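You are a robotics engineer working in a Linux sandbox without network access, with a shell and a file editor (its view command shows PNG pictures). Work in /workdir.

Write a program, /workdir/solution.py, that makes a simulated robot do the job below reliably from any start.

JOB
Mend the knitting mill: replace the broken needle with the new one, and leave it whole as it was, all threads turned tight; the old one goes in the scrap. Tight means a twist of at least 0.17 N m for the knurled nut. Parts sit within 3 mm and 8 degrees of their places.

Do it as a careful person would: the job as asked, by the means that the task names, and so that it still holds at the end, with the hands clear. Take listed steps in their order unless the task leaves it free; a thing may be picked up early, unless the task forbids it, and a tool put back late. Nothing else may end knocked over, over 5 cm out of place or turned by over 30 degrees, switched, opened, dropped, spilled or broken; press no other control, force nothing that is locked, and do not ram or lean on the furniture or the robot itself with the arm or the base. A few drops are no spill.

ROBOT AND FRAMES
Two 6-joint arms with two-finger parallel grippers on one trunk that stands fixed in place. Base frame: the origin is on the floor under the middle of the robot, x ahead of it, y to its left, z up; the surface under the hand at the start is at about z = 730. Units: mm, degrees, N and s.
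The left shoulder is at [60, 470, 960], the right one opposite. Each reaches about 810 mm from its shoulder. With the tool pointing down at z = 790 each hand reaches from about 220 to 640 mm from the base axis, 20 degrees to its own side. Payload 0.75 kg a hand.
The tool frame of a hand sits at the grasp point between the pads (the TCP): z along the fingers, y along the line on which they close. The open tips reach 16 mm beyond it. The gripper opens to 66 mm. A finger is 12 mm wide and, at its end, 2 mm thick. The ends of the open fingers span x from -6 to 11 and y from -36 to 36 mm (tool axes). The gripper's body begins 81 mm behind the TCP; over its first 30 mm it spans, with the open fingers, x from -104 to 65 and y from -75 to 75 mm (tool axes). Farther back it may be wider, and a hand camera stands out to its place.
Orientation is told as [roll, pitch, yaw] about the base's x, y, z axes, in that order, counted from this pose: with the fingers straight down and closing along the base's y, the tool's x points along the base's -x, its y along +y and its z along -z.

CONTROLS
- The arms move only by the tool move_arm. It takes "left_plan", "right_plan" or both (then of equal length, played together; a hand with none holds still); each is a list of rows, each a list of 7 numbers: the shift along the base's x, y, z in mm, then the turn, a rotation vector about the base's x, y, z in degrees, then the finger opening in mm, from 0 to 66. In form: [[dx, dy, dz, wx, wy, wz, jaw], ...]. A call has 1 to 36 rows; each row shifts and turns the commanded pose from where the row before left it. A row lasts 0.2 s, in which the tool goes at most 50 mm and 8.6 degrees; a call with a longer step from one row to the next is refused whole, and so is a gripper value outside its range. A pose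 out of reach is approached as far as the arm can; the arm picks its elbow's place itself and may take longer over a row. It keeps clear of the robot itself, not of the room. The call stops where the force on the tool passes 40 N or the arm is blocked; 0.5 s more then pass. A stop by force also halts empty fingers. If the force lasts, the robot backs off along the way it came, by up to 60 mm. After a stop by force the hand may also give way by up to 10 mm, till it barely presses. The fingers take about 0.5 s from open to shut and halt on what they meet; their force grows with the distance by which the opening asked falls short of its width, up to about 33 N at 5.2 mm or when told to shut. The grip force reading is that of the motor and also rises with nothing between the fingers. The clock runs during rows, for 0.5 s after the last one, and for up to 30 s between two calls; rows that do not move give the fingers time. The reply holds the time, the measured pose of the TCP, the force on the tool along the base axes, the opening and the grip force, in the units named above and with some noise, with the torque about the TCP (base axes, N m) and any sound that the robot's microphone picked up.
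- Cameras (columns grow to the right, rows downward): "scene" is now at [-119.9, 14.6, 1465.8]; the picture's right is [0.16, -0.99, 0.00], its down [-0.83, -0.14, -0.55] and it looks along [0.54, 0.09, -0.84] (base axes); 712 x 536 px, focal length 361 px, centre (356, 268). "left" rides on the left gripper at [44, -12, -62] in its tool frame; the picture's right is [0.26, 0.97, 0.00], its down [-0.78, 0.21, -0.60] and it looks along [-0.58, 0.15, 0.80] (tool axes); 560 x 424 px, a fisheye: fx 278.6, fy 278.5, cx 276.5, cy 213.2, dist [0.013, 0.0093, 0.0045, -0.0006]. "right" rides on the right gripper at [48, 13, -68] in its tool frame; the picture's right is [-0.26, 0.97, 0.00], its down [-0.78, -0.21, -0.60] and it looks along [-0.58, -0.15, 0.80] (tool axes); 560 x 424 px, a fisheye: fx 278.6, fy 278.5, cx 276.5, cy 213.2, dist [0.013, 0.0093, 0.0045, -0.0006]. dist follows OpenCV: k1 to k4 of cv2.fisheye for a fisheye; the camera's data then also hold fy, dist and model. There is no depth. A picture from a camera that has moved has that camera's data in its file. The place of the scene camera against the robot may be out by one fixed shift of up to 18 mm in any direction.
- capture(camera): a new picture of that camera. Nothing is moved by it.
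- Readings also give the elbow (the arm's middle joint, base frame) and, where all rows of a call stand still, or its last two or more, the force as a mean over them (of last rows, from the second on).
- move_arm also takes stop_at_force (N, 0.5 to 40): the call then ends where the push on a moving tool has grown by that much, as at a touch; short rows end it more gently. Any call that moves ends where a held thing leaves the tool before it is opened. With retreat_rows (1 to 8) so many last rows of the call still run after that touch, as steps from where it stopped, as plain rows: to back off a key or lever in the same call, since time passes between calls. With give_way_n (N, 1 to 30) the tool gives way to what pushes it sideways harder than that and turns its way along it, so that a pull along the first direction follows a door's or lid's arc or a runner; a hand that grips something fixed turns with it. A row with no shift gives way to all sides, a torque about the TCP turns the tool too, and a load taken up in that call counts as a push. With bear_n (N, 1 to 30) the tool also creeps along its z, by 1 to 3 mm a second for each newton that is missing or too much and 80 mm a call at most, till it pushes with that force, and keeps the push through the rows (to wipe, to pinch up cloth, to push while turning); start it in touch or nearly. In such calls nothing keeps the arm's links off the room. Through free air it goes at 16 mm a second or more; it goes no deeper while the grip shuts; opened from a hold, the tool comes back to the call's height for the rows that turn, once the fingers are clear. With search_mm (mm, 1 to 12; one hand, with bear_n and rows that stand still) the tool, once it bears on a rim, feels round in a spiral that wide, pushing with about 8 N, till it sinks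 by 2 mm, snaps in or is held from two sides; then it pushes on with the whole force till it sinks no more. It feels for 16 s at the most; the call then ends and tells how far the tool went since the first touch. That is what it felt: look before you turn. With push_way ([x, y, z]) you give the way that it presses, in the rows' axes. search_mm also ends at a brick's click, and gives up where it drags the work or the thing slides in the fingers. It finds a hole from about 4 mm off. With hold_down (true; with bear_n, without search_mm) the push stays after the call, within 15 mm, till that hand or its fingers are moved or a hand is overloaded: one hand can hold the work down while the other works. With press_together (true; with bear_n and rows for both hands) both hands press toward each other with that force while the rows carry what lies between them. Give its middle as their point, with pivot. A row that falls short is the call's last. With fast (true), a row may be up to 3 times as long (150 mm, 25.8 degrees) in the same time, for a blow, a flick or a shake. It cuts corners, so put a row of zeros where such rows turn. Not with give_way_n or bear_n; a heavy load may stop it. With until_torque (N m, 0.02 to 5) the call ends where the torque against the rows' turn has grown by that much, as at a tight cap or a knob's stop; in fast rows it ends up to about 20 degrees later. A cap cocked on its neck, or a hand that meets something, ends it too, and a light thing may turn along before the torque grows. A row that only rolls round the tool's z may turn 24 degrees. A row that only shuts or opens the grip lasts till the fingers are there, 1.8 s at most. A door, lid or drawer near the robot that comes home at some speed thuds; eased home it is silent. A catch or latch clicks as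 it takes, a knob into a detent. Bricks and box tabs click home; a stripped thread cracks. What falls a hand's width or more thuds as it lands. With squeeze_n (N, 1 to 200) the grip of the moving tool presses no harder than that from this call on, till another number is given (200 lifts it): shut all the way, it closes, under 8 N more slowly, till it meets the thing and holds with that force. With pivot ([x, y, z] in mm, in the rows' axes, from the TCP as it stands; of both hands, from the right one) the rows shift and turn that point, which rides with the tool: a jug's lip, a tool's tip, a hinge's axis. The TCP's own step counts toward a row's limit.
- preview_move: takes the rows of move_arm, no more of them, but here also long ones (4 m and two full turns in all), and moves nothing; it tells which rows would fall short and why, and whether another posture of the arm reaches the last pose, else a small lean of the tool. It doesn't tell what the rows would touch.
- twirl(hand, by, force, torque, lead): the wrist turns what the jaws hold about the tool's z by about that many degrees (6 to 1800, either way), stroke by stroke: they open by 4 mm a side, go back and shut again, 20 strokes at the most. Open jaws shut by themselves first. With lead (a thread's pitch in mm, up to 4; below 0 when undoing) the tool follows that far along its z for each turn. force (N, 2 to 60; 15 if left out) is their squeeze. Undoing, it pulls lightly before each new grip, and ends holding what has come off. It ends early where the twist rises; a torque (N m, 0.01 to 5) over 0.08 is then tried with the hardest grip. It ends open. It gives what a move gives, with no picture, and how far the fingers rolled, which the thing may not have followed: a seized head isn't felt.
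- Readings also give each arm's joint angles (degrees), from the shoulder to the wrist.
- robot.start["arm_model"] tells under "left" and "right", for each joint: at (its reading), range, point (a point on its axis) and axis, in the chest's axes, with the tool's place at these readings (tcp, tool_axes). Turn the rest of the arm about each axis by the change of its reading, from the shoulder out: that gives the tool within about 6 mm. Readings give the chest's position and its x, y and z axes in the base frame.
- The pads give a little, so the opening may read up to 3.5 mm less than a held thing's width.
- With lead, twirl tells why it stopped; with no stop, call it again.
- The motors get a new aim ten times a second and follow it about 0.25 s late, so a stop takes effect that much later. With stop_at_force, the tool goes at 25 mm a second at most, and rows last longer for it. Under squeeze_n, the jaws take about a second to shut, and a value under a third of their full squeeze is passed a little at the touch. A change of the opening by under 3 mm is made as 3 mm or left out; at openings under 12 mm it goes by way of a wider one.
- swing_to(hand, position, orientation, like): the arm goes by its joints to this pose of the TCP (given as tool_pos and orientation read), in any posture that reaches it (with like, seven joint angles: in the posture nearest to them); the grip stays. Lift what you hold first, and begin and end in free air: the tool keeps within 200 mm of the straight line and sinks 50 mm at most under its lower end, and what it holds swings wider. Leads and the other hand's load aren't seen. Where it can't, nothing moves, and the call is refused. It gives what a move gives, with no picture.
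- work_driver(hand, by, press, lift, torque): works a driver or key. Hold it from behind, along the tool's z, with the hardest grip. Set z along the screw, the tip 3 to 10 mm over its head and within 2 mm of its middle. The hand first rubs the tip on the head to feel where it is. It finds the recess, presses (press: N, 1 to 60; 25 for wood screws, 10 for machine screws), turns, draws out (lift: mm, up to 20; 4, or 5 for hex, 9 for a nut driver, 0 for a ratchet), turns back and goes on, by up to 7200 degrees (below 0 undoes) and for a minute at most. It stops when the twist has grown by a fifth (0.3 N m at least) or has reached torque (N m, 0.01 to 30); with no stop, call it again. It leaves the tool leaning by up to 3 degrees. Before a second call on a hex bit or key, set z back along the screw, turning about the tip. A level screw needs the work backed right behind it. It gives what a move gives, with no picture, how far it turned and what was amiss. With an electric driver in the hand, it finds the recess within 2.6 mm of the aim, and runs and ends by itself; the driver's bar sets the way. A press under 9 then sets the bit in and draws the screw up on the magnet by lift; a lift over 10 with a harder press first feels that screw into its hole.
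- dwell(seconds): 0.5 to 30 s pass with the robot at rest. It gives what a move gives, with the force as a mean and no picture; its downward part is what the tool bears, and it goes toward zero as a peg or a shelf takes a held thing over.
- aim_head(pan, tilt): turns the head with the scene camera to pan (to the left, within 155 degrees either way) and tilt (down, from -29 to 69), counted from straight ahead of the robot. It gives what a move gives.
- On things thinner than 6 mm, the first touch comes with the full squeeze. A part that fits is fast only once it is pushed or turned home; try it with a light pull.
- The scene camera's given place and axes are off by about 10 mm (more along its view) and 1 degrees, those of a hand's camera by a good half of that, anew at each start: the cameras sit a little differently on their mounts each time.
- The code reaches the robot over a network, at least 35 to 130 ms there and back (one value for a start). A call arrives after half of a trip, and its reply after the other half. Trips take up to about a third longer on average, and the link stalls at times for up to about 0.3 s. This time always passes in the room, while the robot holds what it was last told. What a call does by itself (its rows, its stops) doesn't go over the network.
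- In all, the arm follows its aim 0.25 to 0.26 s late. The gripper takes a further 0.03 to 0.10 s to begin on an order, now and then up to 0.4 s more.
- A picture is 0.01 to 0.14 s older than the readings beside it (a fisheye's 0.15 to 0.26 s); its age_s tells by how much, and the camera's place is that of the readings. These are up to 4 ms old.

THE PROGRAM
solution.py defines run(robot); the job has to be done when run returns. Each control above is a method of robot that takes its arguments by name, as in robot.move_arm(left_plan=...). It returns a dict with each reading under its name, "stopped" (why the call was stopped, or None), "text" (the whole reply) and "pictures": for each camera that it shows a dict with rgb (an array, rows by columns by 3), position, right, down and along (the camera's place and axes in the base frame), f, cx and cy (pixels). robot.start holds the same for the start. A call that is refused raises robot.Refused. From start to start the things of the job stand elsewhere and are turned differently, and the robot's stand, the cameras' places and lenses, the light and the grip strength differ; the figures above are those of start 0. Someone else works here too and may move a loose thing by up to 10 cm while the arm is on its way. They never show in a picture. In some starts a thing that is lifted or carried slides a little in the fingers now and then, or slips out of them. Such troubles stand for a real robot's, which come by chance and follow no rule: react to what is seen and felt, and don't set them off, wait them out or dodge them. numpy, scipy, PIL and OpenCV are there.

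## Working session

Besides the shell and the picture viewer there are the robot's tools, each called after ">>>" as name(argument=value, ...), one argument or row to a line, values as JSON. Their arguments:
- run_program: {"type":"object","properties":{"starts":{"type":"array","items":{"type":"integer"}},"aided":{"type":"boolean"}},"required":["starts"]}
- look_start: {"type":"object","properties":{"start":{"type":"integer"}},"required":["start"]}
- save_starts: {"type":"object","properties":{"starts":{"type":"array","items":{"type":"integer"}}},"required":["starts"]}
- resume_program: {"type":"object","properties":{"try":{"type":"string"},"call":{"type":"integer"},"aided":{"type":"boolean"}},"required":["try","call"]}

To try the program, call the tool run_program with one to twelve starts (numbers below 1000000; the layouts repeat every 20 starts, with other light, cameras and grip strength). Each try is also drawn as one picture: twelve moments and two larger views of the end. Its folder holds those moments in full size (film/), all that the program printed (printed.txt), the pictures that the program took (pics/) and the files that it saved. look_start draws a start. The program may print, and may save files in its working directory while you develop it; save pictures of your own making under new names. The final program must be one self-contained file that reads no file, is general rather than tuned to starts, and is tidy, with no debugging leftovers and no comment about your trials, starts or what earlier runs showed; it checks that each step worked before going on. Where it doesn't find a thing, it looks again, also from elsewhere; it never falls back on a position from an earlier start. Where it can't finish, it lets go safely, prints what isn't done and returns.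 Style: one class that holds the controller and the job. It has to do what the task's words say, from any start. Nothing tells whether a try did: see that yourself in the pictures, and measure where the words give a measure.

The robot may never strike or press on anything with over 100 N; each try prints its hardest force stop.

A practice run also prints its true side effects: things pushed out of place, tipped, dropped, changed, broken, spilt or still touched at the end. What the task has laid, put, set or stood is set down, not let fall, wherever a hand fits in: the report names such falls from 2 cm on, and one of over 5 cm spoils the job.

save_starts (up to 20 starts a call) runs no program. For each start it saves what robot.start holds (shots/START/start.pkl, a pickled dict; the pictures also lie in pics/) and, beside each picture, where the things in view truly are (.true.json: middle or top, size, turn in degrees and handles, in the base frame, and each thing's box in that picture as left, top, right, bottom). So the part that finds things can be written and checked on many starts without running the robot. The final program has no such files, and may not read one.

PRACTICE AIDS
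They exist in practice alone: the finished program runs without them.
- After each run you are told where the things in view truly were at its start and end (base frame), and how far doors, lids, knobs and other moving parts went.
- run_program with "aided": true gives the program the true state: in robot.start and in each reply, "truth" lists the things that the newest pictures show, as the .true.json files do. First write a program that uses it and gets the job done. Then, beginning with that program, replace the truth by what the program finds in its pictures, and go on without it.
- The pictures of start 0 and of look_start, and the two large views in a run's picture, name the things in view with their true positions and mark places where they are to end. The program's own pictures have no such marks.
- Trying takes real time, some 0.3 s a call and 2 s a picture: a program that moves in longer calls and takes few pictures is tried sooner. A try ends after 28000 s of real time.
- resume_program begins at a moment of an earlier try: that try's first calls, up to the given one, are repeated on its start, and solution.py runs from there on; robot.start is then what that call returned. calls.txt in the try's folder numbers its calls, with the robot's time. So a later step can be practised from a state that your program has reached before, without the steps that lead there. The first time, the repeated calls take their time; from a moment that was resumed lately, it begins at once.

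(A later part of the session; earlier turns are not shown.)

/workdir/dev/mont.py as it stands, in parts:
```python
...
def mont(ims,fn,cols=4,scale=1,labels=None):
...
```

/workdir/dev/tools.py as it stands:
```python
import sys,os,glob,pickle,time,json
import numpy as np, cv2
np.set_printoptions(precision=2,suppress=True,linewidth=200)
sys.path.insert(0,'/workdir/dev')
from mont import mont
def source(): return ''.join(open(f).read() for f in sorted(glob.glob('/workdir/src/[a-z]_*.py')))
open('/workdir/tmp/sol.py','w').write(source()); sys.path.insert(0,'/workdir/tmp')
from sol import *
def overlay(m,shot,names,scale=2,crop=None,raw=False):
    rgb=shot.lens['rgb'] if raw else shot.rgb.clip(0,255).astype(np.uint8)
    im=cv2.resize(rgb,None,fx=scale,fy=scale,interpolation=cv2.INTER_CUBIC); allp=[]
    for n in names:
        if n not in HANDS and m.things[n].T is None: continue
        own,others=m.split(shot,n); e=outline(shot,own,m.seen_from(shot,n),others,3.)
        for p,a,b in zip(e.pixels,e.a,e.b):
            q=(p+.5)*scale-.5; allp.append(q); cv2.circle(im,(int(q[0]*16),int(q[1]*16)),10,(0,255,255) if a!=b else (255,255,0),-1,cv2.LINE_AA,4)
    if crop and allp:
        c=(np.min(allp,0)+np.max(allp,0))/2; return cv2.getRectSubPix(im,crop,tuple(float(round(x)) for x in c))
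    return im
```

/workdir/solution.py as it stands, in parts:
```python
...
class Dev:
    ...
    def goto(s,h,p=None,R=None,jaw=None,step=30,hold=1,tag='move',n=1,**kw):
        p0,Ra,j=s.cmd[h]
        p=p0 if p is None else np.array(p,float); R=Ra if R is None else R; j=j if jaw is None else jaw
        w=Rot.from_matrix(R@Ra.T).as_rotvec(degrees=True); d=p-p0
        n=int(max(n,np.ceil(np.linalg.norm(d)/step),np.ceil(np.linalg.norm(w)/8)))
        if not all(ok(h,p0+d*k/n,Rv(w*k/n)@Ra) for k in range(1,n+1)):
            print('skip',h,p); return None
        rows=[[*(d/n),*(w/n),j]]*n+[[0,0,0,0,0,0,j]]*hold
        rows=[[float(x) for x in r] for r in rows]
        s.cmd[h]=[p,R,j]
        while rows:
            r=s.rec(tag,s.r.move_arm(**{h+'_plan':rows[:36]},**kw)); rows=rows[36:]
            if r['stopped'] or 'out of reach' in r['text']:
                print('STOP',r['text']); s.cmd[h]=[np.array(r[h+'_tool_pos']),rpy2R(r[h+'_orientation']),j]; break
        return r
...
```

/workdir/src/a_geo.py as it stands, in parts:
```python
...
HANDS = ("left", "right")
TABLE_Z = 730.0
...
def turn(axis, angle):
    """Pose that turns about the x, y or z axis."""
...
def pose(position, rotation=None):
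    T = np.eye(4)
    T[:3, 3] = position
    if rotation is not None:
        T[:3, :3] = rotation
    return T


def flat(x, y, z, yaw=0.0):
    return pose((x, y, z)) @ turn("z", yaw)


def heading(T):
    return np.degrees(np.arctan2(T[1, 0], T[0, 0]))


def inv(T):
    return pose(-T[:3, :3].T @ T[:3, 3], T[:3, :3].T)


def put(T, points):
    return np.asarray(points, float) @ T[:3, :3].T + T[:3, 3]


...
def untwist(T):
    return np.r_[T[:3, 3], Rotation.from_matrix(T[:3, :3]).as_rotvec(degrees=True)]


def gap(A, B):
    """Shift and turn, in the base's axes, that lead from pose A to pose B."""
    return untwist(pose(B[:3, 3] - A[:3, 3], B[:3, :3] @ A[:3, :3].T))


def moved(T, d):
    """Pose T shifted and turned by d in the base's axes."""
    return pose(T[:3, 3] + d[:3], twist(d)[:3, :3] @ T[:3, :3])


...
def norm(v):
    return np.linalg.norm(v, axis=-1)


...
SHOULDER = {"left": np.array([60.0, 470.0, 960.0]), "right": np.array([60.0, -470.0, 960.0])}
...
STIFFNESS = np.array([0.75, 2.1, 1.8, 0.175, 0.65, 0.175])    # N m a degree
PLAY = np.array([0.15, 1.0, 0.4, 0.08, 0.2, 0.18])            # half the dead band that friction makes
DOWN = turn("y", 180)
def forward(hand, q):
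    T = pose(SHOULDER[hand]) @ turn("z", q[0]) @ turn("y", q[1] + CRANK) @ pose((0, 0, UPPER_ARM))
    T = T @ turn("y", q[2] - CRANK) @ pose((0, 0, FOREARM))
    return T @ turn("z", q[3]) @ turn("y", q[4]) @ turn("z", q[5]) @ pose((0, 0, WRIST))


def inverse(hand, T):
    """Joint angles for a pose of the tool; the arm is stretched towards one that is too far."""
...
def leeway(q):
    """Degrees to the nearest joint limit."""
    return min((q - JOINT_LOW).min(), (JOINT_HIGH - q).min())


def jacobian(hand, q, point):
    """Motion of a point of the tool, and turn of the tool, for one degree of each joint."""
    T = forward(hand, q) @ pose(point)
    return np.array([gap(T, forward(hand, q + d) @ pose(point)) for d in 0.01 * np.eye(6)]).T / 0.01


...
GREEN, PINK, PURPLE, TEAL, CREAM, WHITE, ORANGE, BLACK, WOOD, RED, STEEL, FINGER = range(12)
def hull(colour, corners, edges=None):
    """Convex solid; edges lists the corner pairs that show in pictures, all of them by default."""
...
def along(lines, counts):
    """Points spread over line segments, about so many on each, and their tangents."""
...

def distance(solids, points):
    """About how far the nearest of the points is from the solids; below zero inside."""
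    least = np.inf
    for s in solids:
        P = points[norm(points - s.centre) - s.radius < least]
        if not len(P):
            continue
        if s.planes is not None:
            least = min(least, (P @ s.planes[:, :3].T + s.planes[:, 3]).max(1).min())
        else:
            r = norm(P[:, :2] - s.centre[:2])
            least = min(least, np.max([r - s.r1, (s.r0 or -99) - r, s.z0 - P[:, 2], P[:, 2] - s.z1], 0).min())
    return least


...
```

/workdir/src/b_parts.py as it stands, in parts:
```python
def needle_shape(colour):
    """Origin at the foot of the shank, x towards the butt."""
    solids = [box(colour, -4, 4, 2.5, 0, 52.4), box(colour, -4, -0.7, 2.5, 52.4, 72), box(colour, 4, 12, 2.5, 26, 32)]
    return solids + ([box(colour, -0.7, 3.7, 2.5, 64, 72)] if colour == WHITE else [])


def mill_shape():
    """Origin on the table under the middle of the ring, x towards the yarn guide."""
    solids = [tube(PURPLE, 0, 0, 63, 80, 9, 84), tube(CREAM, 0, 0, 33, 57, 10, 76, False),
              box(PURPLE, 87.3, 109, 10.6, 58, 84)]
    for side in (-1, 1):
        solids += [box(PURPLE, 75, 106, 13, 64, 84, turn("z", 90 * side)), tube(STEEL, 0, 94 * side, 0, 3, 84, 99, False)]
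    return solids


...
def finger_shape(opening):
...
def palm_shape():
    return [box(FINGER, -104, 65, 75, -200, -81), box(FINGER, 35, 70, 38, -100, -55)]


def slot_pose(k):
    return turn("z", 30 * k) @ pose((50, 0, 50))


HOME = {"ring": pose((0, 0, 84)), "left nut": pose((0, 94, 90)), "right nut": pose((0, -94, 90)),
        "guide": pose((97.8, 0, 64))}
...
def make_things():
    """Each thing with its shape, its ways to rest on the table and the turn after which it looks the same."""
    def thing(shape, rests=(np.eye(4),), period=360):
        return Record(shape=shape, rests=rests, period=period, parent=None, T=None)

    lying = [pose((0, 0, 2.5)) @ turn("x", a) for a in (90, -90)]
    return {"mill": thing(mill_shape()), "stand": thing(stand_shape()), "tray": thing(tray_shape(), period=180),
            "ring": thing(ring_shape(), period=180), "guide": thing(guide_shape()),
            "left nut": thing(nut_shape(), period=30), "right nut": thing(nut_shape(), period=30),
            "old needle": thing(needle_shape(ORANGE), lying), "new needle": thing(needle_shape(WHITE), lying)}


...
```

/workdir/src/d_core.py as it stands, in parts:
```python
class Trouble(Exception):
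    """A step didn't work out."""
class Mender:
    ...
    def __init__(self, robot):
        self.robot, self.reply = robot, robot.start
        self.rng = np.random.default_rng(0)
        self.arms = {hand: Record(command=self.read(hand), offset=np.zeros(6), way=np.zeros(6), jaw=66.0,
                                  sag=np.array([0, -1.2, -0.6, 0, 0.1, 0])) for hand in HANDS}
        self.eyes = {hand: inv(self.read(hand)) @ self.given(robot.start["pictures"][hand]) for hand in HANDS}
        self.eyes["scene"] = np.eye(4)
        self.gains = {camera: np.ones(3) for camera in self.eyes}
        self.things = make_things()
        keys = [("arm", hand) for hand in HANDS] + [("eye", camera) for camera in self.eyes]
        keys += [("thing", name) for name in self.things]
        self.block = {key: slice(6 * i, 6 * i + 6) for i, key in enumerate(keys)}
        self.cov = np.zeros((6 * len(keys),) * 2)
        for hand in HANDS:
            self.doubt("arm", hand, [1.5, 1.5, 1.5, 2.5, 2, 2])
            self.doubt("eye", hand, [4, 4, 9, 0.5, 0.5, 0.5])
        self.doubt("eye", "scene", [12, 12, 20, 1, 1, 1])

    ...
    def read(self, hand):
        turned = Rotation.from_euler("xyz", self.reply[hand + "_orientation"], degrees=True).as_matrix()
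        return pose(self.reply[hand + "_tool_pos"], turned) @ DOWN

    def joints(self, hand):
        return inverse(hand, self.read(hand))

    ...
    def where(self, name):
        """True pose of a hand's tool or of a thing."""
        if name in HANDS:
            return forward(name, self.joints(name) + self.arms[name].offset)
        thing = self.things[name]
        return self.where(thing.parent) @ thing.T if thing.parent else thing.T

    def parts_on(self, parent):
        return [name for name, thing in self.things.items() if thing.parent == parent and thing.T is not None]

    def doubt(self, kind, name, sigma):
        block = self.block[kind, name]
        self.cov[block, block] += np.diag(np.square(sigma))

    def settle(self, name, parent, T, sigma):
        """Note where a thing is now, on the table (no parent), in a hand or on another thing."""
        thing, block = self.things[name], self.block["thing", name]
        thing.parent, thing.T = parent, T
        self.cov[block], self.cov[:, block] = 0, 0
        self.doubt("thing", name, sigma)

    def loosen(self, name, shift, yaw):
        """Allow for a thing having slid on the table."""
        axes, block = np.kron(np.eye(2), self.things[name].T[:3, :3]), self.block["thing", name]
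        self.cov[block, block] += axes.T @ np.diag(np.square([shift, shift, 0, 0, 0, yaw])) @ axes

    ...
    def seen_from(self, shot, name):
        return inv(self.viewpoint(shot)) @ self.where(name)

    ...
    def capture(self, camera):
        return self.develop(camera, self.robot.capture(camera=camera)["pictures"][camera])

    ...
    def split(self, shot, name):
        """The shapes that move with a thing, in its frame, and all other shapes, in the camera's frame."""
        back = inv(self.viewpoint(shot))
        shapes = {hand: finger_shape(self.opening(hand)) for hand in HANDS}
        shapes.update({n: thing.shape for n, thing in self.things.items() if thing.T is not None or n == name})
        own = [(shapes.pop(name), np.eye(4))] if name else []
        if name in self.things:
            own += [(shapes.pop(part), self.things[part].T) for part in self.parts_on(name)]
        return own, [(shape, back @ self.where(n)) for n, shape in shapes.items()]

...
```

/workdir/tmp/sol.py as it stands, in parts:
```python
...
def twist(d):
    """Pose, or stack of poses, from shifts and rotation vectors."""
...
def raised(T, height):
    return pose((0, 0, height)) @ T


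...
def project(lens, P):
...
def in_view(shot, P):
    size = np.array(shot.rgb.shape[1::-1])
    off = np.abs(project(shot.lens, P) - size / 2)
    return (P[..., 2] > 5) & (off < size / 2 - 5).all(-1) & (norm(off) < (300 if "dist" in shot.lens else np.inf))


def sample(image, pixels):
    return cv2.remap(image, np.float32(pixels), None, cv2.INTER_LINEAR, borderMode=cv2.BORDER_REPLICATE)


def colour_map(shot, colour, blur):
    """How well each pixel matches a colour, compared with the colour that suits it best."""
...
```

```bash
cd /workdir/src && cat > e_move.py <<'EOF'
    # Moving

    def play(self, hand, aims, rest=2, **options):
        """Send the tool through the poses of these joint aims; False if the robot stopped short."""
        arm, rows = self.arms[hand], []
        for aim in aims:
            goal = forward(hand, aim)
            d = gap(arm.command, goal)
            for remaining in range(int(max(norm(d[:3]) / 45, norm(d[3:]) / 8)) + 1, 0, -1):
                rows.append((gap(arm.command, goal) / remaining).round(1))
                arm.command = moved(arm.command, rows[-1])
        rows = [[*row.tolist(), arm.jaw] for row in rows + [np.zeros(6)] * rest]
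        for first in range(0, len(rows), 36):
            before = self.joints(hand)
            self.reply = self.robot.move_arm(**{hand + "_plan": rows[first:first + 36]}, **options)
            self.doubt("arm", hand, 0.04 * np.sqrt(np.abs(self.joints(hand) - before) / 10))
            if self.reply["stopped"] or "out of reach" in self.reply["text"]:
                arm.command = self.read(hand)
                return False
        return True

    def follow(self, hand, path, push=0.0, free=True, **options):
        """Lead the joints through true angles, with the aims set ahead by the sag, the friction and a downward push."""
        arm, q, aims = self.arms[hand], self.joints(hand), []
        flex = -push * jacobian(hand, path[-1], np.zeros(3))[2] * 0.18 / np.pi / STIFFNESS
        for wanted in np.array(path) - arm.offset:
            arm.way = np.where(np.abs(wanted - q) > 0.05, np.sign(wanted - q), arm.way)
            aims.append(wanted + arm.sag + arm.way * PLAY + flex)
            q = np.where(np.abs(wanted - q) > 0.05, wanted, q)
        done = self.play(hand, aims, **options)
        if done and free:
            arm.sag = arm.sag + 0.6 * (path[-1] - arm.offset - self.joints(hand)).clip(-1.5, 1.5)
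        return done

    def line(self, hand, T, step=20.0, **options):
        start = self.where(hand)
        d = gap(start, T)
        count = int(max(norm(d[:3]) / step, norm(d[3:]) / 6)) + 1
        path = [inverse(hand, moved(start, d * k / count)) for k in range(1, count + 1)]
        if leeway(path[-1]) < -4:
            raise Trouble(f"the {hand} hand can't reach")
        return self.follow(hand, path, **options)

    def reach(self, hand, T, tolerance, point=np.eye(4), tries=6):
        """Correct the tool's pose till a point that it carries is within the tolerance."""
        for _ in range(tries):
            miss = gap(self.where(hand) @ point, T @ point) * [1, 1, 0.4, 0.8, 0.8, 0.8]
            if max(norm(miss[:3]), norm(miss[3:])) < tolerance:
                return True
            self.line(hand, T)
        return False

    def jaws(self, hand, opening, squeeze=200):
        self.arms[hand].jaw = float(opening)
        self.play(hand, [], rest=4, squeeze_n=squeeze)

    def room(self, hand, opening, ignore=(), carried=None):
        """A function that tells how far the hand at a pose, with what it carries, keeps from everything else."""
        carried = {name: self.things[name].T for name in self.parts_on(hand)} if carried is None else carried
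        mine = [(finger_shape(opening) + palm_shape(), np.eye(4))] + [(self.things[n].shape, T) for n, T in carried.items()]
        mine = [(shape, T, put(T, skin(shape))) for shape, T in mine]
        other = HANDS[hand == "left"]
        fixed = [(thing.shape, self.where(name)) for name, thing in self.things.items()
                 if thing.T is not None and name not in (*ignore, *carried) and thing.parent != hand]
        fixed.append((finger_shape(66) + palm_shape(), self.where(other)))
        fixed = [(shape, inv(T), put(T, skin(shape))) for shape, T in fixed]
        corners = np.concatenate([put(T, s.corners) for shape, T, _ in mine for s in shape])

        def clearance(tool):
            tips, back = put(tool, corners), inv(tool)
            least = min(tips[:, 2].min() - TABLE_Z, 60)
            for shape, into, points in fixed:
                least = min(least, distance(shape, put(into, tips), least))
                for own, T, _ in mine:
                    least = min(least, distance(own, put(inv(T) @ back, points), least))
            return least
        return clearance

    def travel(self, hand, T, margin=18.0):
        """Go by the joints to a pose in free air, in as low an arch as keeps clear."""
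        clearance = self.room(hand, max(self.opening(hand), self.arms[hand].jaw))
        start, end = self.joints(hand) + self.arms[hand].offset, inverse(hand, T)
        if leeway(end) < -2:
            raise Trouble(f"the {hand} hand can't reach")
        margin = min(margin, clearance(self.where(hand)) - 3, clearance(T) - 3)
        for lift in (0, 8, 16, 26, 38):
            count = int(max(np.abs(end - start) / [3.5, 3.5, 5, 6, 6, 6]) + lift / 3) + 2
            s = np.linspace(0, 1, count + 1)[1:, None]
            path = start + (end - start) * (s - np.sin(2 * np.pi * s) / 8) - lift * np.sin(np.pi * s) * np.eye(6)[1]
            if all(clearance(forward(hand, q)) > margin for q in path[::-2]):
                if not self.follow(hand, path):
                    raise Trouble(f"the {hand} arm was stopped on its way")
                return
        raise Trouble(f"the {hand} hand has no clear way")

    def withdraw(self, hand):
        """Take a hand to its own side, out of the other's way and out of the head's view."""
        side = np.sign(SHOULDER[hand][1])
        T = flat(290, 400 * side, 1010, -15 * side) @ DOWN
        if norm(gap(self.where(hand), T)[:3]) > 40:
            self.travel(hand, T)

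    def face(self, hand, target, away, swing=0):
        """Point the hand at a place, so that its camera has a clear view of it."""
        clearance = self.room(hand, 66)
        bearing = np.degrees(np.arctan2(*(target - SHOULDER[hand])[1::-1]))
        for extra in (0, 40, 90):
            for lean in (0, 12, 24, 36, 48, 60):
                T = flat(*target, bearing) @ turn("y", -lean) @ turn("z", swing) @ DOWN @ pose((0, 0, -away - extra))
                if leeway(inverse(hand, T)) > 12 and clearance(T) > 45:
                    return self.travel(hand, T)
        raise Trouble(f"the {hand} hand has no place to look from")

EOF
python - <<'EOF'
s=open('a_geo.py').read()
s=s.replace('''def distance(solids, points):
    """About how far the nearest of the points is from the solids; below zero inside."""
    least = np.inf
''','''def skin(solids):
    """Points along the edges of the solids."""
    lines = np.concatenate([s.lines for s in solids])
    return np.concatenate([along(lines, norm(lines[:, 1] - lines[:, 0]) / 4)[0]] + [s.corners for s in solids])


def distance(solids, points, least):
    """About how far the nearest of the points is from the solids, if under least; below zero inside."""
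''')
open('a_geo.py','w').write(s)
s=open('e_move.py').read()
s=s.replace("        mine = [(shape, T, put(T, skin(shape))) for shape, T in mine]\n","").replace("for shape, T, _ in mine","for shape, T in mine").replace("for own, T, _ in mine","for own, T in mine")
s=s.replace("least = min(least, distance(shape, put(into, tips), least))","least = distance(shape, put(into, tips), least)").replace("least = min(least, distance(own, put(inv(T) @ back, points), least))","least = distance(own, put(inv(T) @ back, points), least)")
open('e_move.py','w').write(s)
EOF
cat > f_job.py <<'EOF'
    # The job

    def survey(self):
        """Find the things and the broken needle, and learn how the arms and their cameras truly stand."""
        for hand in HANDS:
            self.sight(self.develop(hand, self.robot.start["pictures"][hand]), hand)
        for hand in HANDS:
            self.withdraw(hand)
        for part, T in HOME.items():
            self.settle(part, "mill", T, np.zeros(6))
        for name in ("mill", "tray", "stand"):
            self.find(name)
        votes = np.zeros(12)
        for hand in HANDS:
            for swing, opening in ((-35, 24), (45, 50)):
                self.arms[hand].jaw = float(opening)
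                self.face(hand, put(self.where("mill"), (0, 0, 100)), 140, swing)
                shot = self.capture(hand)
                self.sight(shot, hand)
                if self.sight(shot, "mill"):
                    votes += self.orange_slots(shot)
            self.withdraw(hand)
        if votes.max() < 0.5:
            raise Trouble("the broken needle isn't to be seen")
        self.slot = slot_pose(votes.argmax())
        self.things["mill"].shape = mill_shape(votes.argmax())
        self.settle("old needle", "mill", self.slot, np.zeros(6))

    def orange_slots(self, shot):
        stems = np.array([put(slot_pose(k), [(-2, 0, z) for z in range(48, 72, 3)]) for k in range(12)])
        C = put(self.seen_from(shot, "mill"), stems)
        image = ndimage.maximum_filter(colour_map(shot, ORANGE, 0.5), 3)
        return (sample(image, project(shot.lens, C)) * in_view(shot, C)).mean(1)

    def find(self, name):
        """Look all over the table for a thing with the head."""
        for pan in (0, 20, -20):
            shot = self.overview(pan)
            if self.spot(shot, name):
                return
        raise Trouble(f"the {name} isn't to be seen")

    def overview(self, pan):
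        if abs(self.reply["head pan, tilt"][0] - pan) + abs(self.reply["head pan, tilt"][1] - 54) > 2:
            self.reply = self.robot.aim_head(pan=pan, tilt=54)
            self.reply = self.robot.dwell(seconds=0.5)
        if self.latest is None or self.latest[0] != self.reply["t"]:
            self.latest = self.reply["t"], self.capture("scene")
        return self.latest[1]

EOF
python - <<'EOF'
s=open('b_parts.py').read()
s=s.replace("def mill_shape():","def mill_shape(empty_slot=None):").replace('''99, False)]
    return solids''','''99, False)]
    return solids + [hull(WHITE, put(slot_pose(k), s.corners)) for k in range(12) if k != empty_slot
                     for s in needle_shape(WHITE)]''')
open('b_parts.py','w').write(s)
s=open('d_core.py').read()
s=s.replace("        self.things = make_things()\n","        self.things = make_things()\n        self.slot = self.latest = None\n")
s=s.replace('''        shapes.update({n: thing.shape for n, thing in self.things.items() if thing.T is not None or n == name})
        own = [(shapes.pop(name), np.eye(4))] if name else []
        if name in self.things:
            own += [(shapes.pop(part), self.things[part].T) for part in self.parts_on(name)]
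        return own, [(shape, back @ self.where(n)) for n, shape in shapes.items()]''','''        shapes.update({n: thing.shape for n, thing in self.things.items()})
        own = [(shapes.pop(name), np.eye(4))] if name else []
        if name in self.things:
            own += [(shapes.pop(part), self.things[part].T) for part in self.parts_on(name)]
        return own, [(shape, back @ self.where(n)) for n, shape in shapes.items() if self.known(n)]''')
s=s.replace('''    def parts_on(''','''    def known(self, name):
        return name in (None, *HANDS) or self.things[name].T is not None and self.known(self.things[name].parent)

    def parts_on(''')
open('d_core.py','w').write(s)
s=open('e_move.py').read()
s=s.replace("if thing.T is not None and name not in","if self.known(name) and name not in")
open('e_move.py','w').write(s)
EOF
cd /workdir; cat > dev/wrap.py <<'EOF'


import pickle as _pk, time as _tm, traceback as _tb, copy as _cp
np.set_printoptions(precision=2, suppress=True, linewidth=200)
class Proxy:
    def __init__(s, robot):
        s.r, s.start, s.Refused, s.n, s.calls = robot, robot.start, robot.Refused, 0, []
        s.truth = robot.start.get('truth')
    def __getattr__(s, name):
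        def call(**kw):
            r = getattr(s.r, name)(**kw); s.n += 1
            if r.get('truth'): s.truth = r['truth']
            s.calls.append((s.n, name, kw, {k: v for k, v in r.items() if k != 'pictures'}))
            if r.get('stopped') or 'sound' in r.get('text', '') or 'out of reach' in r.get('text', ''):
                note('  !', name, [l for l in r['text'].split('\n') if not l.startswith(('left_', 'right_', 'chest', 'head', 'left joints', 'right joints'))])
            return r
        return call
_LOG = []; _T0 = _tm.time(); _P = [None]
def note(*a):
    _LOG.append('%3d %4.0f ' % (_P[0].n if _P[0] else 0, _tm.time() - _T0) + ' '.join(str(x) for x in a))
class Dev(Mender):
    def __init__(s, robot):
        _P[0] = Proxy(robot); s.shots = []; s.marks = []; s.moves = []
        super().__init__(_P[0])
    def state(s):
        d = {k: v for k, v in s.__dict__.items() if k not in ('robot', 'shots', 'marks', 'moves', 'latest')}
        d['reply'] = {k: v for k, v in s.reply.items() if k not in ('pictures', 'arm_model')}
        d['things'] = {n: Record(**{k: v for k, v in t.__dict__.items() if k != 'shape'}) for n, t in s.things.items()}
        return _cp.deepcopy(d)
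    def restore(s, d):
        d = _cp.deepcopy(d)
        for n, t in d.pop('things').items(): s.things[n].parent, s.things[n].T = t.parent, t.T
        s.__dict__.update(d)
        if s.slot is not None: s.things['mill'].shape = mill_shape(round(heading(s.slot) / 30) % 12)
    def mark(s, tag):
        s.marks.append((tag, s.robot.n, s.state())); note('== mark', tag, 't', s.reply['t'])
    def develop(s, camera, picture):
        p = dict(picture); p['rgb'] = cv2.imencode('.png', picture['rgb'])[1]
        s.shots.append(dict(camera=camera, picture=p, before=s.state(), n=s.robot.n, truth=s.robot.truth, fits=[]))
        shot = super().develop(camera, picture); shot.index = len(s.shots) - 1
        return shot
    def measure(s, shot, name, *a, **k):
        f = super().measure(shot, name, *a, **k); s.lastfit = (round(f.share, 2), round(float(f.score), 2))
        s.shots[shot.index]['fits'].append((name, f.T, f.share)); return f
    def sight(s, shot, name, *a, **k):
        T0 = s.seen_from(shot, name); r = super().sight(shot, name, *a, **k)
        note('pic', shot.index, shot.camera, name, r, *s.lastfit, untwist(inv(T0) @ s.seen_from(shot, name)).round(1)); s.shots[shot.index]['after'] = s.state(); return r
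    def spot(s, shot, name, *a, **k):
        r = super().spot(shot, name, *a, **k)
        note('pic', shot.index, shot.camera, 'spot', name, r, untwist(s.where(name)).round(0) if r else ''); s.shots[shot.index]['after'] = s.state(); return r
    def follow(s, hand, path, *a, **k):
        q0 = s.joints(hand); sag = s.arms[hand].sag.copy(); r = super().follow(hand, path, *a, **k)
        s.moves.append(dict(n=s.robot.n, hand=hand, q0=q0, want=path[-1] - s.arms[hand].offset, q=s.joints(hand), cmd=inverse(hand, s.arms[hand].command), sag=sag, way=s.arms[hand].way.copy(), rows=len(path), a=a, k=k))
        return r
    def show(s, hand, tag='', T=None):
        r = s.reply
        note(tag, hand, untwist(inv(s.where('mill')) @ s.where(hand) @ DOWN).round(1) if T is None else gap(T, s.where(hand)).round(1), 'F', r[hand + '_contact_force'], 'o', r[hand + '_opening'], r[hand + '_finger_force'], 'e', inverse(hand, s.arms[hand].command) - s.joints(hand))
    def save(s):
        _pk.dump(dict(shots=s.shots, marks=s.marks, moves=s.moves, calls=s.robot.calls, end=s.state()), open('log.pkl', 'wb'))
        open('notes.txt', 'w').write('\n'.join(_LOG) + '\n')
def run(robot):
    m = Dev(robot)
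    try: script(m)
    except Exception: note(_tb.format_exc()); print(_tb.format_exc()[-500:])
    finally: m.save()
EOF
cat > dev/build.sh <<'EOF'
#!/bin/bash
cd /workdir; cat src/[a-z]_*.py dev/wrap.py $1 > solution.py; python -c "import ast;ast.parse(open('solution.py').read())"
EOF
chmod +x dev/build.sh; cat >> dev/tools.py <<'EOF'
exec(open('/workdir/dev/wrap.py').read())
def load(run):
    return pickle.load(open(sorted(glob.glob(f'/workdir/runs/{run}*/log.pkl'))[0],'rb'))
_ST=pickle.load(open('/workdir/shots/0/start.pkl','rb'))
def revive(log,i,when='after'):
    sh=log['shots'][i]; m=Dev(Record(start=_ST,Refused=Exception)); m.restore(sh['before'])
    p=dict(sh['picture']); p['rgb']=cv2.imdecode(p['rgb'],1); shot=m.develop(sh['camera'],p)
    if when=='after' and 'after' in sh: m.restore(sh['after'])
    return m,shot
EOF
cat > dev/v.py <<'EOF'
from tools import *
# v.py run idx cols scale [names|-] [crop]
log=load(sys.argv[1]); idx=[i for i in eval(sys.argv[2]) if i<len(log['shots'])]; ims=[]
for i in idx:
    m,shot=revive(log,i); names=sys.argv[5].split(',') if len(sys.argv)>5 else [n for n in dict.fromkeys(f[0] for f in log['shots'][i]['fits'])]
    names=[n for n in names if n!='-']
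    im=overlay(m,shot,names,float(sys.argv[4]),raw=True)
    if len(sys.argv)>6:
        x0,x1,y0,y1=[int(v*float(sys.argv[4])) for v in eval(sys.argv[6])]; im=im[y0:y1,x0:x1]
    ims.append(im)
mont(ims,'tmp/a.png',int(sys.argv[3]),1,idx)
EOF
cat > dev/s1.py <<'EOF'
def script(m):
    m.survey(); m.mark('survey')
    for h in HANDS: note(h,m.arms[h].offset,untwist(m.eyes[h])[:3])
    note(untwist(m.where('mill')),heading(m.slot))
    h='left'; M=m.where('mill'); rng=np.random.default_rng(0); m.arms[h].jaw=30.
    m.travel(h,M@flat(0,94,170,0)@DOWN)
    for k in range(8):
        T=M@flat(rng.uniform(-3,3),94+rng.uniform(-3,3),170-4*k,0)@DOWN
        for j in range(5): m.line(h,T); m.show(h,f'{k}.{j}',T)
EOF
dev/build.sh dev/s1.py; df -h /workdir | tail -1
```

```text
/dev/vda        252G  1.7G   80G   3% /
```

>>> run_program(
  starts=[0],
)

```text
start 0: the program ran to its end; ended at 99 s after 56 calls; force stops 0; side effects: none; picture: runs/009_start0/film.png
truly, at the start (base frame, mm): knitting mill middle [319.0, 18.0, 779.0], turned -95.0 degrees; needle middle [311.0, -35.0, 816.0], turned -95.0 degrees; needle middle [339.0, -30.0, 816.0], turned -65.0 degrees; needle middle [360.0, -12.0, 816.0], turned -35.0 degrees; needle middle [369.0, 14.0, 816.0], turned -5.0 degrees; needle middle [364.0, 42.0, 816.0], turned 25.0 degrees; needle middle [346.0, 63.0, 816.0], turned 55.0 degrees; needle middle [320.0, 72.0, 816.0], turned 85.0 degrees; needle middle [292.0, 67.0, 816.0], turned 115.0 degrees; needle middle [473.0, -269.0, 774.0], turned -82.0 degrees; needle middle [262.0, 23.0, 816.0], turned 175.0 degrees; needle middle [267.0, -5.0, 816.0], turned -155.0 degrees; needle middle [285.0, -26.0, 816.0], turned -125.0 degrees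; needle ring middle [315.0, 19.0, 828.0], turned -95.0 degrees; yarn guide middle [397.0, 12.0, 825.0], turned -95.0 degrees; knurled nut middle [323.0, 112.0, 830.0], turned -95.0 degrees
truly, at the end (base frame, mm): knitting mill middle [319.0, 18.0, 779.0], turned -95.0 degrees; needle middle [311.0, -35.0, 816.0], turned -95.0 degrees; needle middle [339.0, -30.0, 816.0], turned -65.0 degrees; needle middle [360.0, -12.0, 816.0], turned -35.0 degrees; needle middle [369.0, 14.0, 816.0], turned -5.0 degrees; needle middle [364.0, 42.0, 816.0], turned 25.0 degrees; needle middle [346.0, 63.0, 816.0], turned 55.0 degrees; needle middle [320.0, 72.0, 816.0], turned 85.0 degrees; needle middle [292.0, 67.0, 816.0], turned 115.0 degrees; needle middle [473.0, -269.0, 774.0], turned -82.0 degrees; needle middle [262.0, 23.0, 816.0], turned 175.0 degrees; needle middle [267.0, -5.0, 816.0], turned -155.0 degrees; needle middle [285.0, -26.0, 816.0], turned -125.0 degrees; needle ring middle [315.0, 19.0, 828.0], turned -95.0 degrees; yarn guide middle [397.0, 12.0, 825.0], turned -95.0 degrees; knurled nut middle [323.0, 112.0, 830.0], turned -95.0 degrees
```

```bash
cd /workdir && cat runs/009_start0/notes.txt | sed 's/ F \[.*o / o /' | cut -c1-140
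```

```text
  0    0 pic 0 left left True 0.96 0.69 [-15.1  -0.8  15.    0.2  -0.2  -0.6]
  0    1 pic 1 right right True 0.85 0.64 [ 4.   9.3 -2.   0.4  0.5 -0.6]
  5    9 pic 2 scene spot mill True [318.  -0. 730.  -0.  -0.  -4.]
  5    9 pic 2 scene spot tray True [511. 170. 730.  -0.  -0.  89.]
  5   10 pic 2 scene spot stand True [ 474. -284.  730.    0.   -0.  -82.]
  7   15 pic 3 left left True 0.75 0.7 [-0. -0. -0. -0. -0.  0.]
  7   16 pic 3 left mill True 0.76 0.64 [-16.9   6.2   2.7  -3.2   3.2  -0.1]
  9   20 pic 4 left left True 0.96 0.93 [-0.1  0.   0.2 -0.   0.  -0. ]
  9   20 pic 4 left mill True 0.78 0.72 [-0.6  0.4 -0.1  0.   0.1  0. ]
 12   27 pic 5 right right True 0.9 0.9 [-0.  0. -0. -0.  0. -0.]
 12   28 pic 5 right mill True 0.73 0.62 [ 6.3 -1.8 -0.4 -0.4 -1.8  0. ]
 14   33 pic 6 right right True 0.83 0.61 [ 0.  0. -0.  0.  0.  0.]
 14   33 pic 6 right mill True 0.74 0.68 [ 0.9  0.5  0.1  0.1 -0.2 -0. ]
 15   36 == mark survey t 45.1
 15   36 left [-1.54  0.83 -0.79  4.46  1.02 -1.53] [ 59.07 -10.18 -77.61]
 15   36 right [-0.61 -0.01 -0.03  1.87  0.59 -0.15] [ 44.18   4.9  -65.75]
 15   36 [312.27  19.7  730.    -0.    -0.    -3.61] 150.0
 17   39 0.0 left [-1.7 -1.3 -2.7  0.2 -0.2 -0.3] o 30.3 0.0 e [ 0.22  1.13 -0.97 -0.12  0.25  0.15]
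 18   40 0.1 left [ 0.6 -0.8 -0.1  0.  -0.1  0.1] o 30.3 0.1 e [ 0.09 -0.91 -0.71 -0.08  0.1   0.21]
 19   41 0.2 left [-0.2  0.2 -2.7  0.1  0.   0.1] o 30.3 0.0 e [ 0.07 -1.1  -0.16 -0.04 -0.04  0.18]
 20   42 0.3 left [-0.3 -0.7 -1.3 -0.   0.2  0.1] o 30.3 0.1 e [ 0.1  -1.19 -0.86  0.1   0.4   0.24]
 21   42 0.4 left [-0.4  0.9 -0.9  0.2  0.1 -0. ] o 30.3 0.2 e [ 0.05 -1.19 -0.14  0.25  0.2   0.14]
 22   43 1.0 left [-0.3  0.1 -0.6  0.2 -0.3 -0.1] o 30.3 0.0 e [-0.07  0.86 -0.29 -0.09  0.05  0.05]
 23   44 1.1 left [ 0.7  0.3  1.  -0.1  0.2 -0. ] o 30.3 0.1 e [ 0.02  0.9  -0.88 -0.02  0.17  0.13]
 24   45 1.2 left [ 0.6  0.4 -0.2 -0.2  0.1 -0.1] o 30.3 0.1 e [-0.4   0.93 -0.23  0.3  -0.01 -0.51]
 25   45 1.3 left [-0.5 -0.3 -0.   0.1 -0.3 -0.1] o 30.3 0.0 e [-0.15  0.95 -1.09 -0.02  0.46 -0.17]
 26   46 1.4 left [ 0.6  0.5 -0.2  0.  -0.1 -0.2] o 30.3 0.1 e [ 0.05  0.98 -1.15 -0.26  0.55  0.02]
 27   47 2.0 left [-1.9  0.3 -0.3  0.   0.2  0.3] o 30.3 0.0 e [ 0.18  1.1  -0.61 -0.08  0.14  0.41]
 28   47 2.1 left [ 0.5 -1.3  1.1 -0.3 -0.2  0.3] o 30.3 0.0 e [ 0.13  1.11 -1.18  0.15  0.31  0.47]
 29   48 2.2 left [-0.3  0.4 -0.5 -0.1  0.  -0.2] o 30.3 0.1 e [ 0.13  1.12 -0.59  0.1   0.75  0.14]
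 30   49 2.3 left [0.1 0.1 1.1 0.  0.1 0.2] o 30.3 0.1 e [ 0.08  1.17 -1.2   0.19  0.45 -0.02]
 31   50 2.4 left [-0.5  1.6 -1.8  0.1  0.1 -0.2] o 30.3 0.1 e [-0.    1.15 -0.83  0.24  0.32 -0.03]
 32   51 3.0 left [-0.9 -1.4  1.7 -0.1 -0.1  0.2] o 30.3 0.1 e [-0.04  1.28 -1.33  0.16  0.14  0.19]
 33   52 3.1 left [ 1.5  0.5  0.7 -0.2 -0.3 -0.1] o 30.3 0.1 e [-0.    1.37 -0.68  0.11  0.46  0.13]
 34   52 3.2 left [-1.3 -0.3  1.3  0.2  0.1 -0.1] o 30.3 0.0 e [-0.03  1.37 -1.26 -0.13  0.28 -0.  ]
 35   53 3.3 left [-0.3  1.1 -1.4  0.1  0.  -0.2] o 30.3 0.1 e [ 0.14  1.34 -0.83 -0.09  0.25  0.07]
 36   54 3.4 left [ 0.7 -0.1  0.2 -0.1 -0.1  0. ] o 30.3 0.1 e [ 0.11  1.34 -1.47 -0.12  0.65 -0.17]
 37   54 4.0 left [-0.2  0.1  0.2 -0.2  0.1  0.3] o 30.3 0.0 e [ 0.05  1.46 -0.84  0.12  0.35 -0.11]
 38   55 4.1 left [-1.1 -0.2  0.6  0.   0.1 -0. ] o 30.3 0.0 e [-0.16  1.51 -1.62  0.36  0.57  0.25]
 39   56 4.2 left [ 1.1 -0.8  1.2  0.1 -0.3 -0.2] o 30.3 0.0 e [ 0.2   1.42 -1.27 -0.01  0.06  0.2 ]
 40   57 4.3 left [-0.   0.5 -0.6  0.   0.1  0.1] o 30.3 0.1 e [ 0.06 -0.6  -0.65  0.09  0.1   0.11]
 41   57 4.4 left [ 1.3 -1.5  1.2 -0.3 -0.1  0.1] o 30.3 0.1 e [-0.2  -0.63 -1.11  0.18  0.15 -0.08]
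 42   58 5.0 left [ 0.2  0.2 -0.4 -0.   0.  -0. ] o 30.3 0.0 e [-0.26  1.36 -1.27  0.22  0.18 -0.26]
 43   59 5.1 left [ 0.5 -0.6 -0.5 -0.   0.  -0. ] o 30.3 0.1 e [-0.27  1.18 -1.05  0.25  0.49 -0.31]
 44   60 5.2 left [-1.1  1.  -0.9  0.5  0.2 -0. ] o 30.3 0.1 e [-0.14 -0.84 -0.37  0.08  0.19 -0.1 ]
 45   61 5.3 left [ 0.4  0.8 -0.9  0.1  0.2 -0. ] o 30.3 0.2 e [-0.05 -0.92 -0.34  0.13 -0.17  0.01]
 46   61 5.4 left [-0.7 -1.1 -1.3  0.1 -0.1 -0.1] o 30.3 0.0 e [-0.09 -1.03 -0.36  0.14  0.09 -0.15]
 47   62 6.0 left [-0.3  0.6 -0.4 -0.1 -0.2  0.1] o 30.3 0.1 e [ 0.17  1.17 -0.67 -0.09  0.27  0.3 ]
 48   63 6.1 left [ 0.6 -0.4  2.1 -0.  -0.1  0.2] o 30.3 0.0 e [ 0.15  1.22 -1.07 -0.12  0.27  0.39]
 49   64 6.2 left [-0.1  1.5 -1.9 -0.1 -0.1  0.2] o 30.3 0.1 e [ 0.04  1.32 -1.02 -0.1   0.63  0.45]
 50   64 6.3 left [ 0.8  0.1  1.2  0.1  0.1 -0.1] o 30.3 0.1 e [-0.3   1.17 -1.16 -0.1   0.25  0.13]
 51   65 6.4 left [ 0.9  0.1  0.6 -0.1  0.2 -0.2] o 30.3 0.1 e [-0.46 -0.85 -0.29  0.3  -0.17 -0.57]
 52   66 7.0 left [-0.6 -0.9 -0.5  0.  -0.  -0.2] o 30.3 0.0 e [-0.23  1.05 -0.28  0.16 -0.08 -0.4 ]
 53   67 7.1 left [-0.7  1.1 -1.9  0.1 -0.1  0.2] o 30.3 0.0 e [ 0.07 -0.86 -0.81 -0.17  0.34  0.03]
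 54   67 7.2 left [ 1.1  0.   1.  -0.2  0.1  0.3] o 30.3 0.1 e [-0.15 -0.84 -1.25  0.11  0.45  0.18]
 55   68 7.3 left [-1.2  0.5 -0.5 -0.2 -0.1 -0.2] o 30.3 0.0 e [-0.28 -0.6  -1.06  0.19  0.59  0.  ]
 56   69 7.4 left [ 0.9  0.5  2.2 -0.1 -0.1  0.1] o 30.3 0.1 e [-0.12  1.56 -1.61  0.1   0.67 -0.2 ]
```

```bash
cd /workdir && cat > dev/ex.py <<'EOF'
def grip(point,yaw,lean): return flat(*point,yaw)@turn('y',-lean)@DOWN
def pick(m,h,n,G,op,sq=200,back=45):
    m.arms[h].jaw=float(op)
    m.travel(h,m.where(n)@G@pose((0,0,-back))); m.reach(h,m.where(n)@G@pose((0,0,-back)),2.5)
    m.sight(m.capture(h),m.things[n].parent or n)
    m.reach(h,m.where(n)@G@pose((0,0,-22)),1.5); m.reach(h,m.where(n)@G,0.9); m.show(h,'pre',m.where(n)@G)
    m.jaws(h,0,sq); m.show(h,'shut',m.where(n)@G)
    d=untwist(inv(m.where(n)@G)@m.where(h))*[1,0,1,0,1,0]
    m.settle(n,h,inv(G@twist(d)),[.7,.3,.7,1,1.5,1])
def lift(m,h,dz,n=4):
    T=m.where(h)
    for k in range(1,n+1):
        m.line(h,raised(T,dz*k/n),free=False); m.show(h,'lift',raised(T,dz*k/n))
def down(m,h,n,P,op):
    T=P@inv(m.things[n].T); m.travel(h,raised(T,40)); m.reach(h,raised(T,12),1.5)
    for z in (6,3,0,-3,-5):
        m.line(h,raised(T,z),free=False); m.show(h,'down %d'%z,T)
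    W=m.where(n); m.jaws(h,op); m.settle(n,None,flat(*W[:2,3],730,heading(W)),[1,1,0,0,0,2]); m.line(h,m.where(h)@pose((0,0,-45)))
    m.sight(m.capture(h),n)
def peek(m,h,n,away=110,swing=0):
    m.face(h,m.where(n)[:3,3],away,swing); return m.capture(h)
EOF
cat dev/ex.py > dev/s2.py; cat >> dev/s2.py <<'EOF'
def script(m):
    m.survey(); m.mark('survey')
    h='left'
    pick(m,h,'guide',grip((0,0,54),0,25),34)
    lift(m,h,40,8); m.loosen('mill',1,1); s=m.capture(h); m.sight(s,'mill'); m.sight(s,'guide'); m.capture('scene')
    lift(m,h,40,1)
    down(m,h,'guide',flat(340,300,730,0),34); m.mark('guide')
    for h,n,P in(('left','left nut',flat(330,220,730,0)),('right','right nut',flat(330,-200,730,0))):
        pick(m,h,n,grip((0,0,20),0,0),40); z0=m.where(h)[2,3]
        m.capture(h)
        for k in range(8):
            m.reply=m.robot.twirl(hand=h,by=-360,lead=-1.0,force=30); m.show(h,'twirl %s %s'%(m.reply.get('fingers rolled'),m.reply.get('strokes')))
            if m.opening(h)<24: break
        m.capture(h)
        m.arms[h].command=moved(m.read(h),np.array([0,0,5,0,0,0.])); m.arms[h].jaw=0. if m.opening(h)<24 else 40.
        lift(m,h,50,3); m.capture(h)
        if m.opening(h)>24: return
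        m.settle(n,h,inv(grip((0,0,20),0,0)),[.5]*6)
        down(m,h,n,P,40); m.withdraw(h); m.mark(n)
EOF
dev/build.sh dev/s2.py
```

```text
(no output)
```

>>> run_program(
  starts=[0],
  aided=true,
)

```text
start 0: the program ran to its end; ended at 125 s after 71 calls; force stops 11, the hardest at 58 N; side effects: none; picture: runs/010_start0/film.png
truly, at the start (base frame, mm): knitting mill middle [319.0, 18.0, 779.0], turned -95.0 degrees; needle middle [311.0, -35.0, 816.0], turned -95.0 degrees; needle middle [339.0, -30.0, 816.0], turned -65.0 degrees; needle middle [360.0, -12.0, 816.0], turned -35.0 degrees; needle middle [369.0, 14.0, 816.0], turned -5.0 degrees; needle middle [364.0, 42.0, 816.0], turned 25.0 degrees; needle middle [346.0, 63.0, 816.0], turned 55.0 degrees; needle middle [320.0, 72.0, 816.0], turned 85.0 degrees; needle middle [292.0, 67.0, 816.0], turned 115.0 degrees; needle middle [473.0, -269.0, 774.0], turned -82.0 degrees; needle middle [262.0, 23.0, 816.0], turned 175.0 degrees; needle middle [267.0, -5.0, 816.0], turned -155.0 degrees; needle middle [285.0, -26.0, 816.0], turned -125.0 degrees; needle ring middle [315.0, 19.0, 828.0], turned -95.0 degrees; yarn guide middle [397.0, 12.0, 825.0], turned -95.0 degrees; knurled nut middle [323.0, 112.0, 830.0], turned -95.0 degrees
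truly, at the end (base frame, mm): knitting mill middle [286.0, 238.0, 779.0], turned -108.0 degrees; needle middle [266.0, 187.0, 816.0], turned -108.0 degrees; needle middle [294.0, 186.0, 816.0], turned -78.0 degrees; needle middle [319.0, 199.0, 816.0], turned -48.0 degrees; needle middle [334.0, 223.0, 816.0], turned -18.0 degrees; needle middle [336.0, 251.0, 816.0], turned 12.0 degrees; needle middle [323.0, 275.0, 816.0], turned 42.0 degrees; needle middle [299.0, 290.0, 816.0], turned 72.0 degrees; needle middle [271.0, 291.0, 816.0], turned 102.0 degrees; needle middle [473.0, -269.0, 774.0], turned -82.0 degrees; needle middle [232.0, 255.0, 816.0], turned 162.0 degrees; needle middle [230.0, 227.0, 816.0], turned -168.0 degrees; needle middle [243.0, 202.0, 816.0], turned -138.0 degrees; needle ring middle [283.0, 239.0, 828.0], turned -108.0 degrees; yarn guide middle [360.0, 214.0, 825.0], turned -108.0 degrees; knurled nut middle [311.0, 328.0, 830.0], turned -108.0 degrees
, line 925, in run
    try: script(m)
         ~~~~~~^^^
  File "solution.py", line 967, in script
    down(m,h,n,P,40); m.withdraw(h); m.mark(n)
    ~~~~^^^^^^^^^^^^
  File "solution.py", line 942, in down
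    T=P@inv(m.things[n].T); m.travel(h,raised(T,40)); m.reach(h,raised(T,12),1.5)
                            ~~~~~~~~^^^^^^^^^^^^^^^^
  File "solution.py", line 791, in travel
    raise Trouble(f"the {hand} arm was stopped on its way")
<run_path>.Trouble: the left arm was stopped on its way
```

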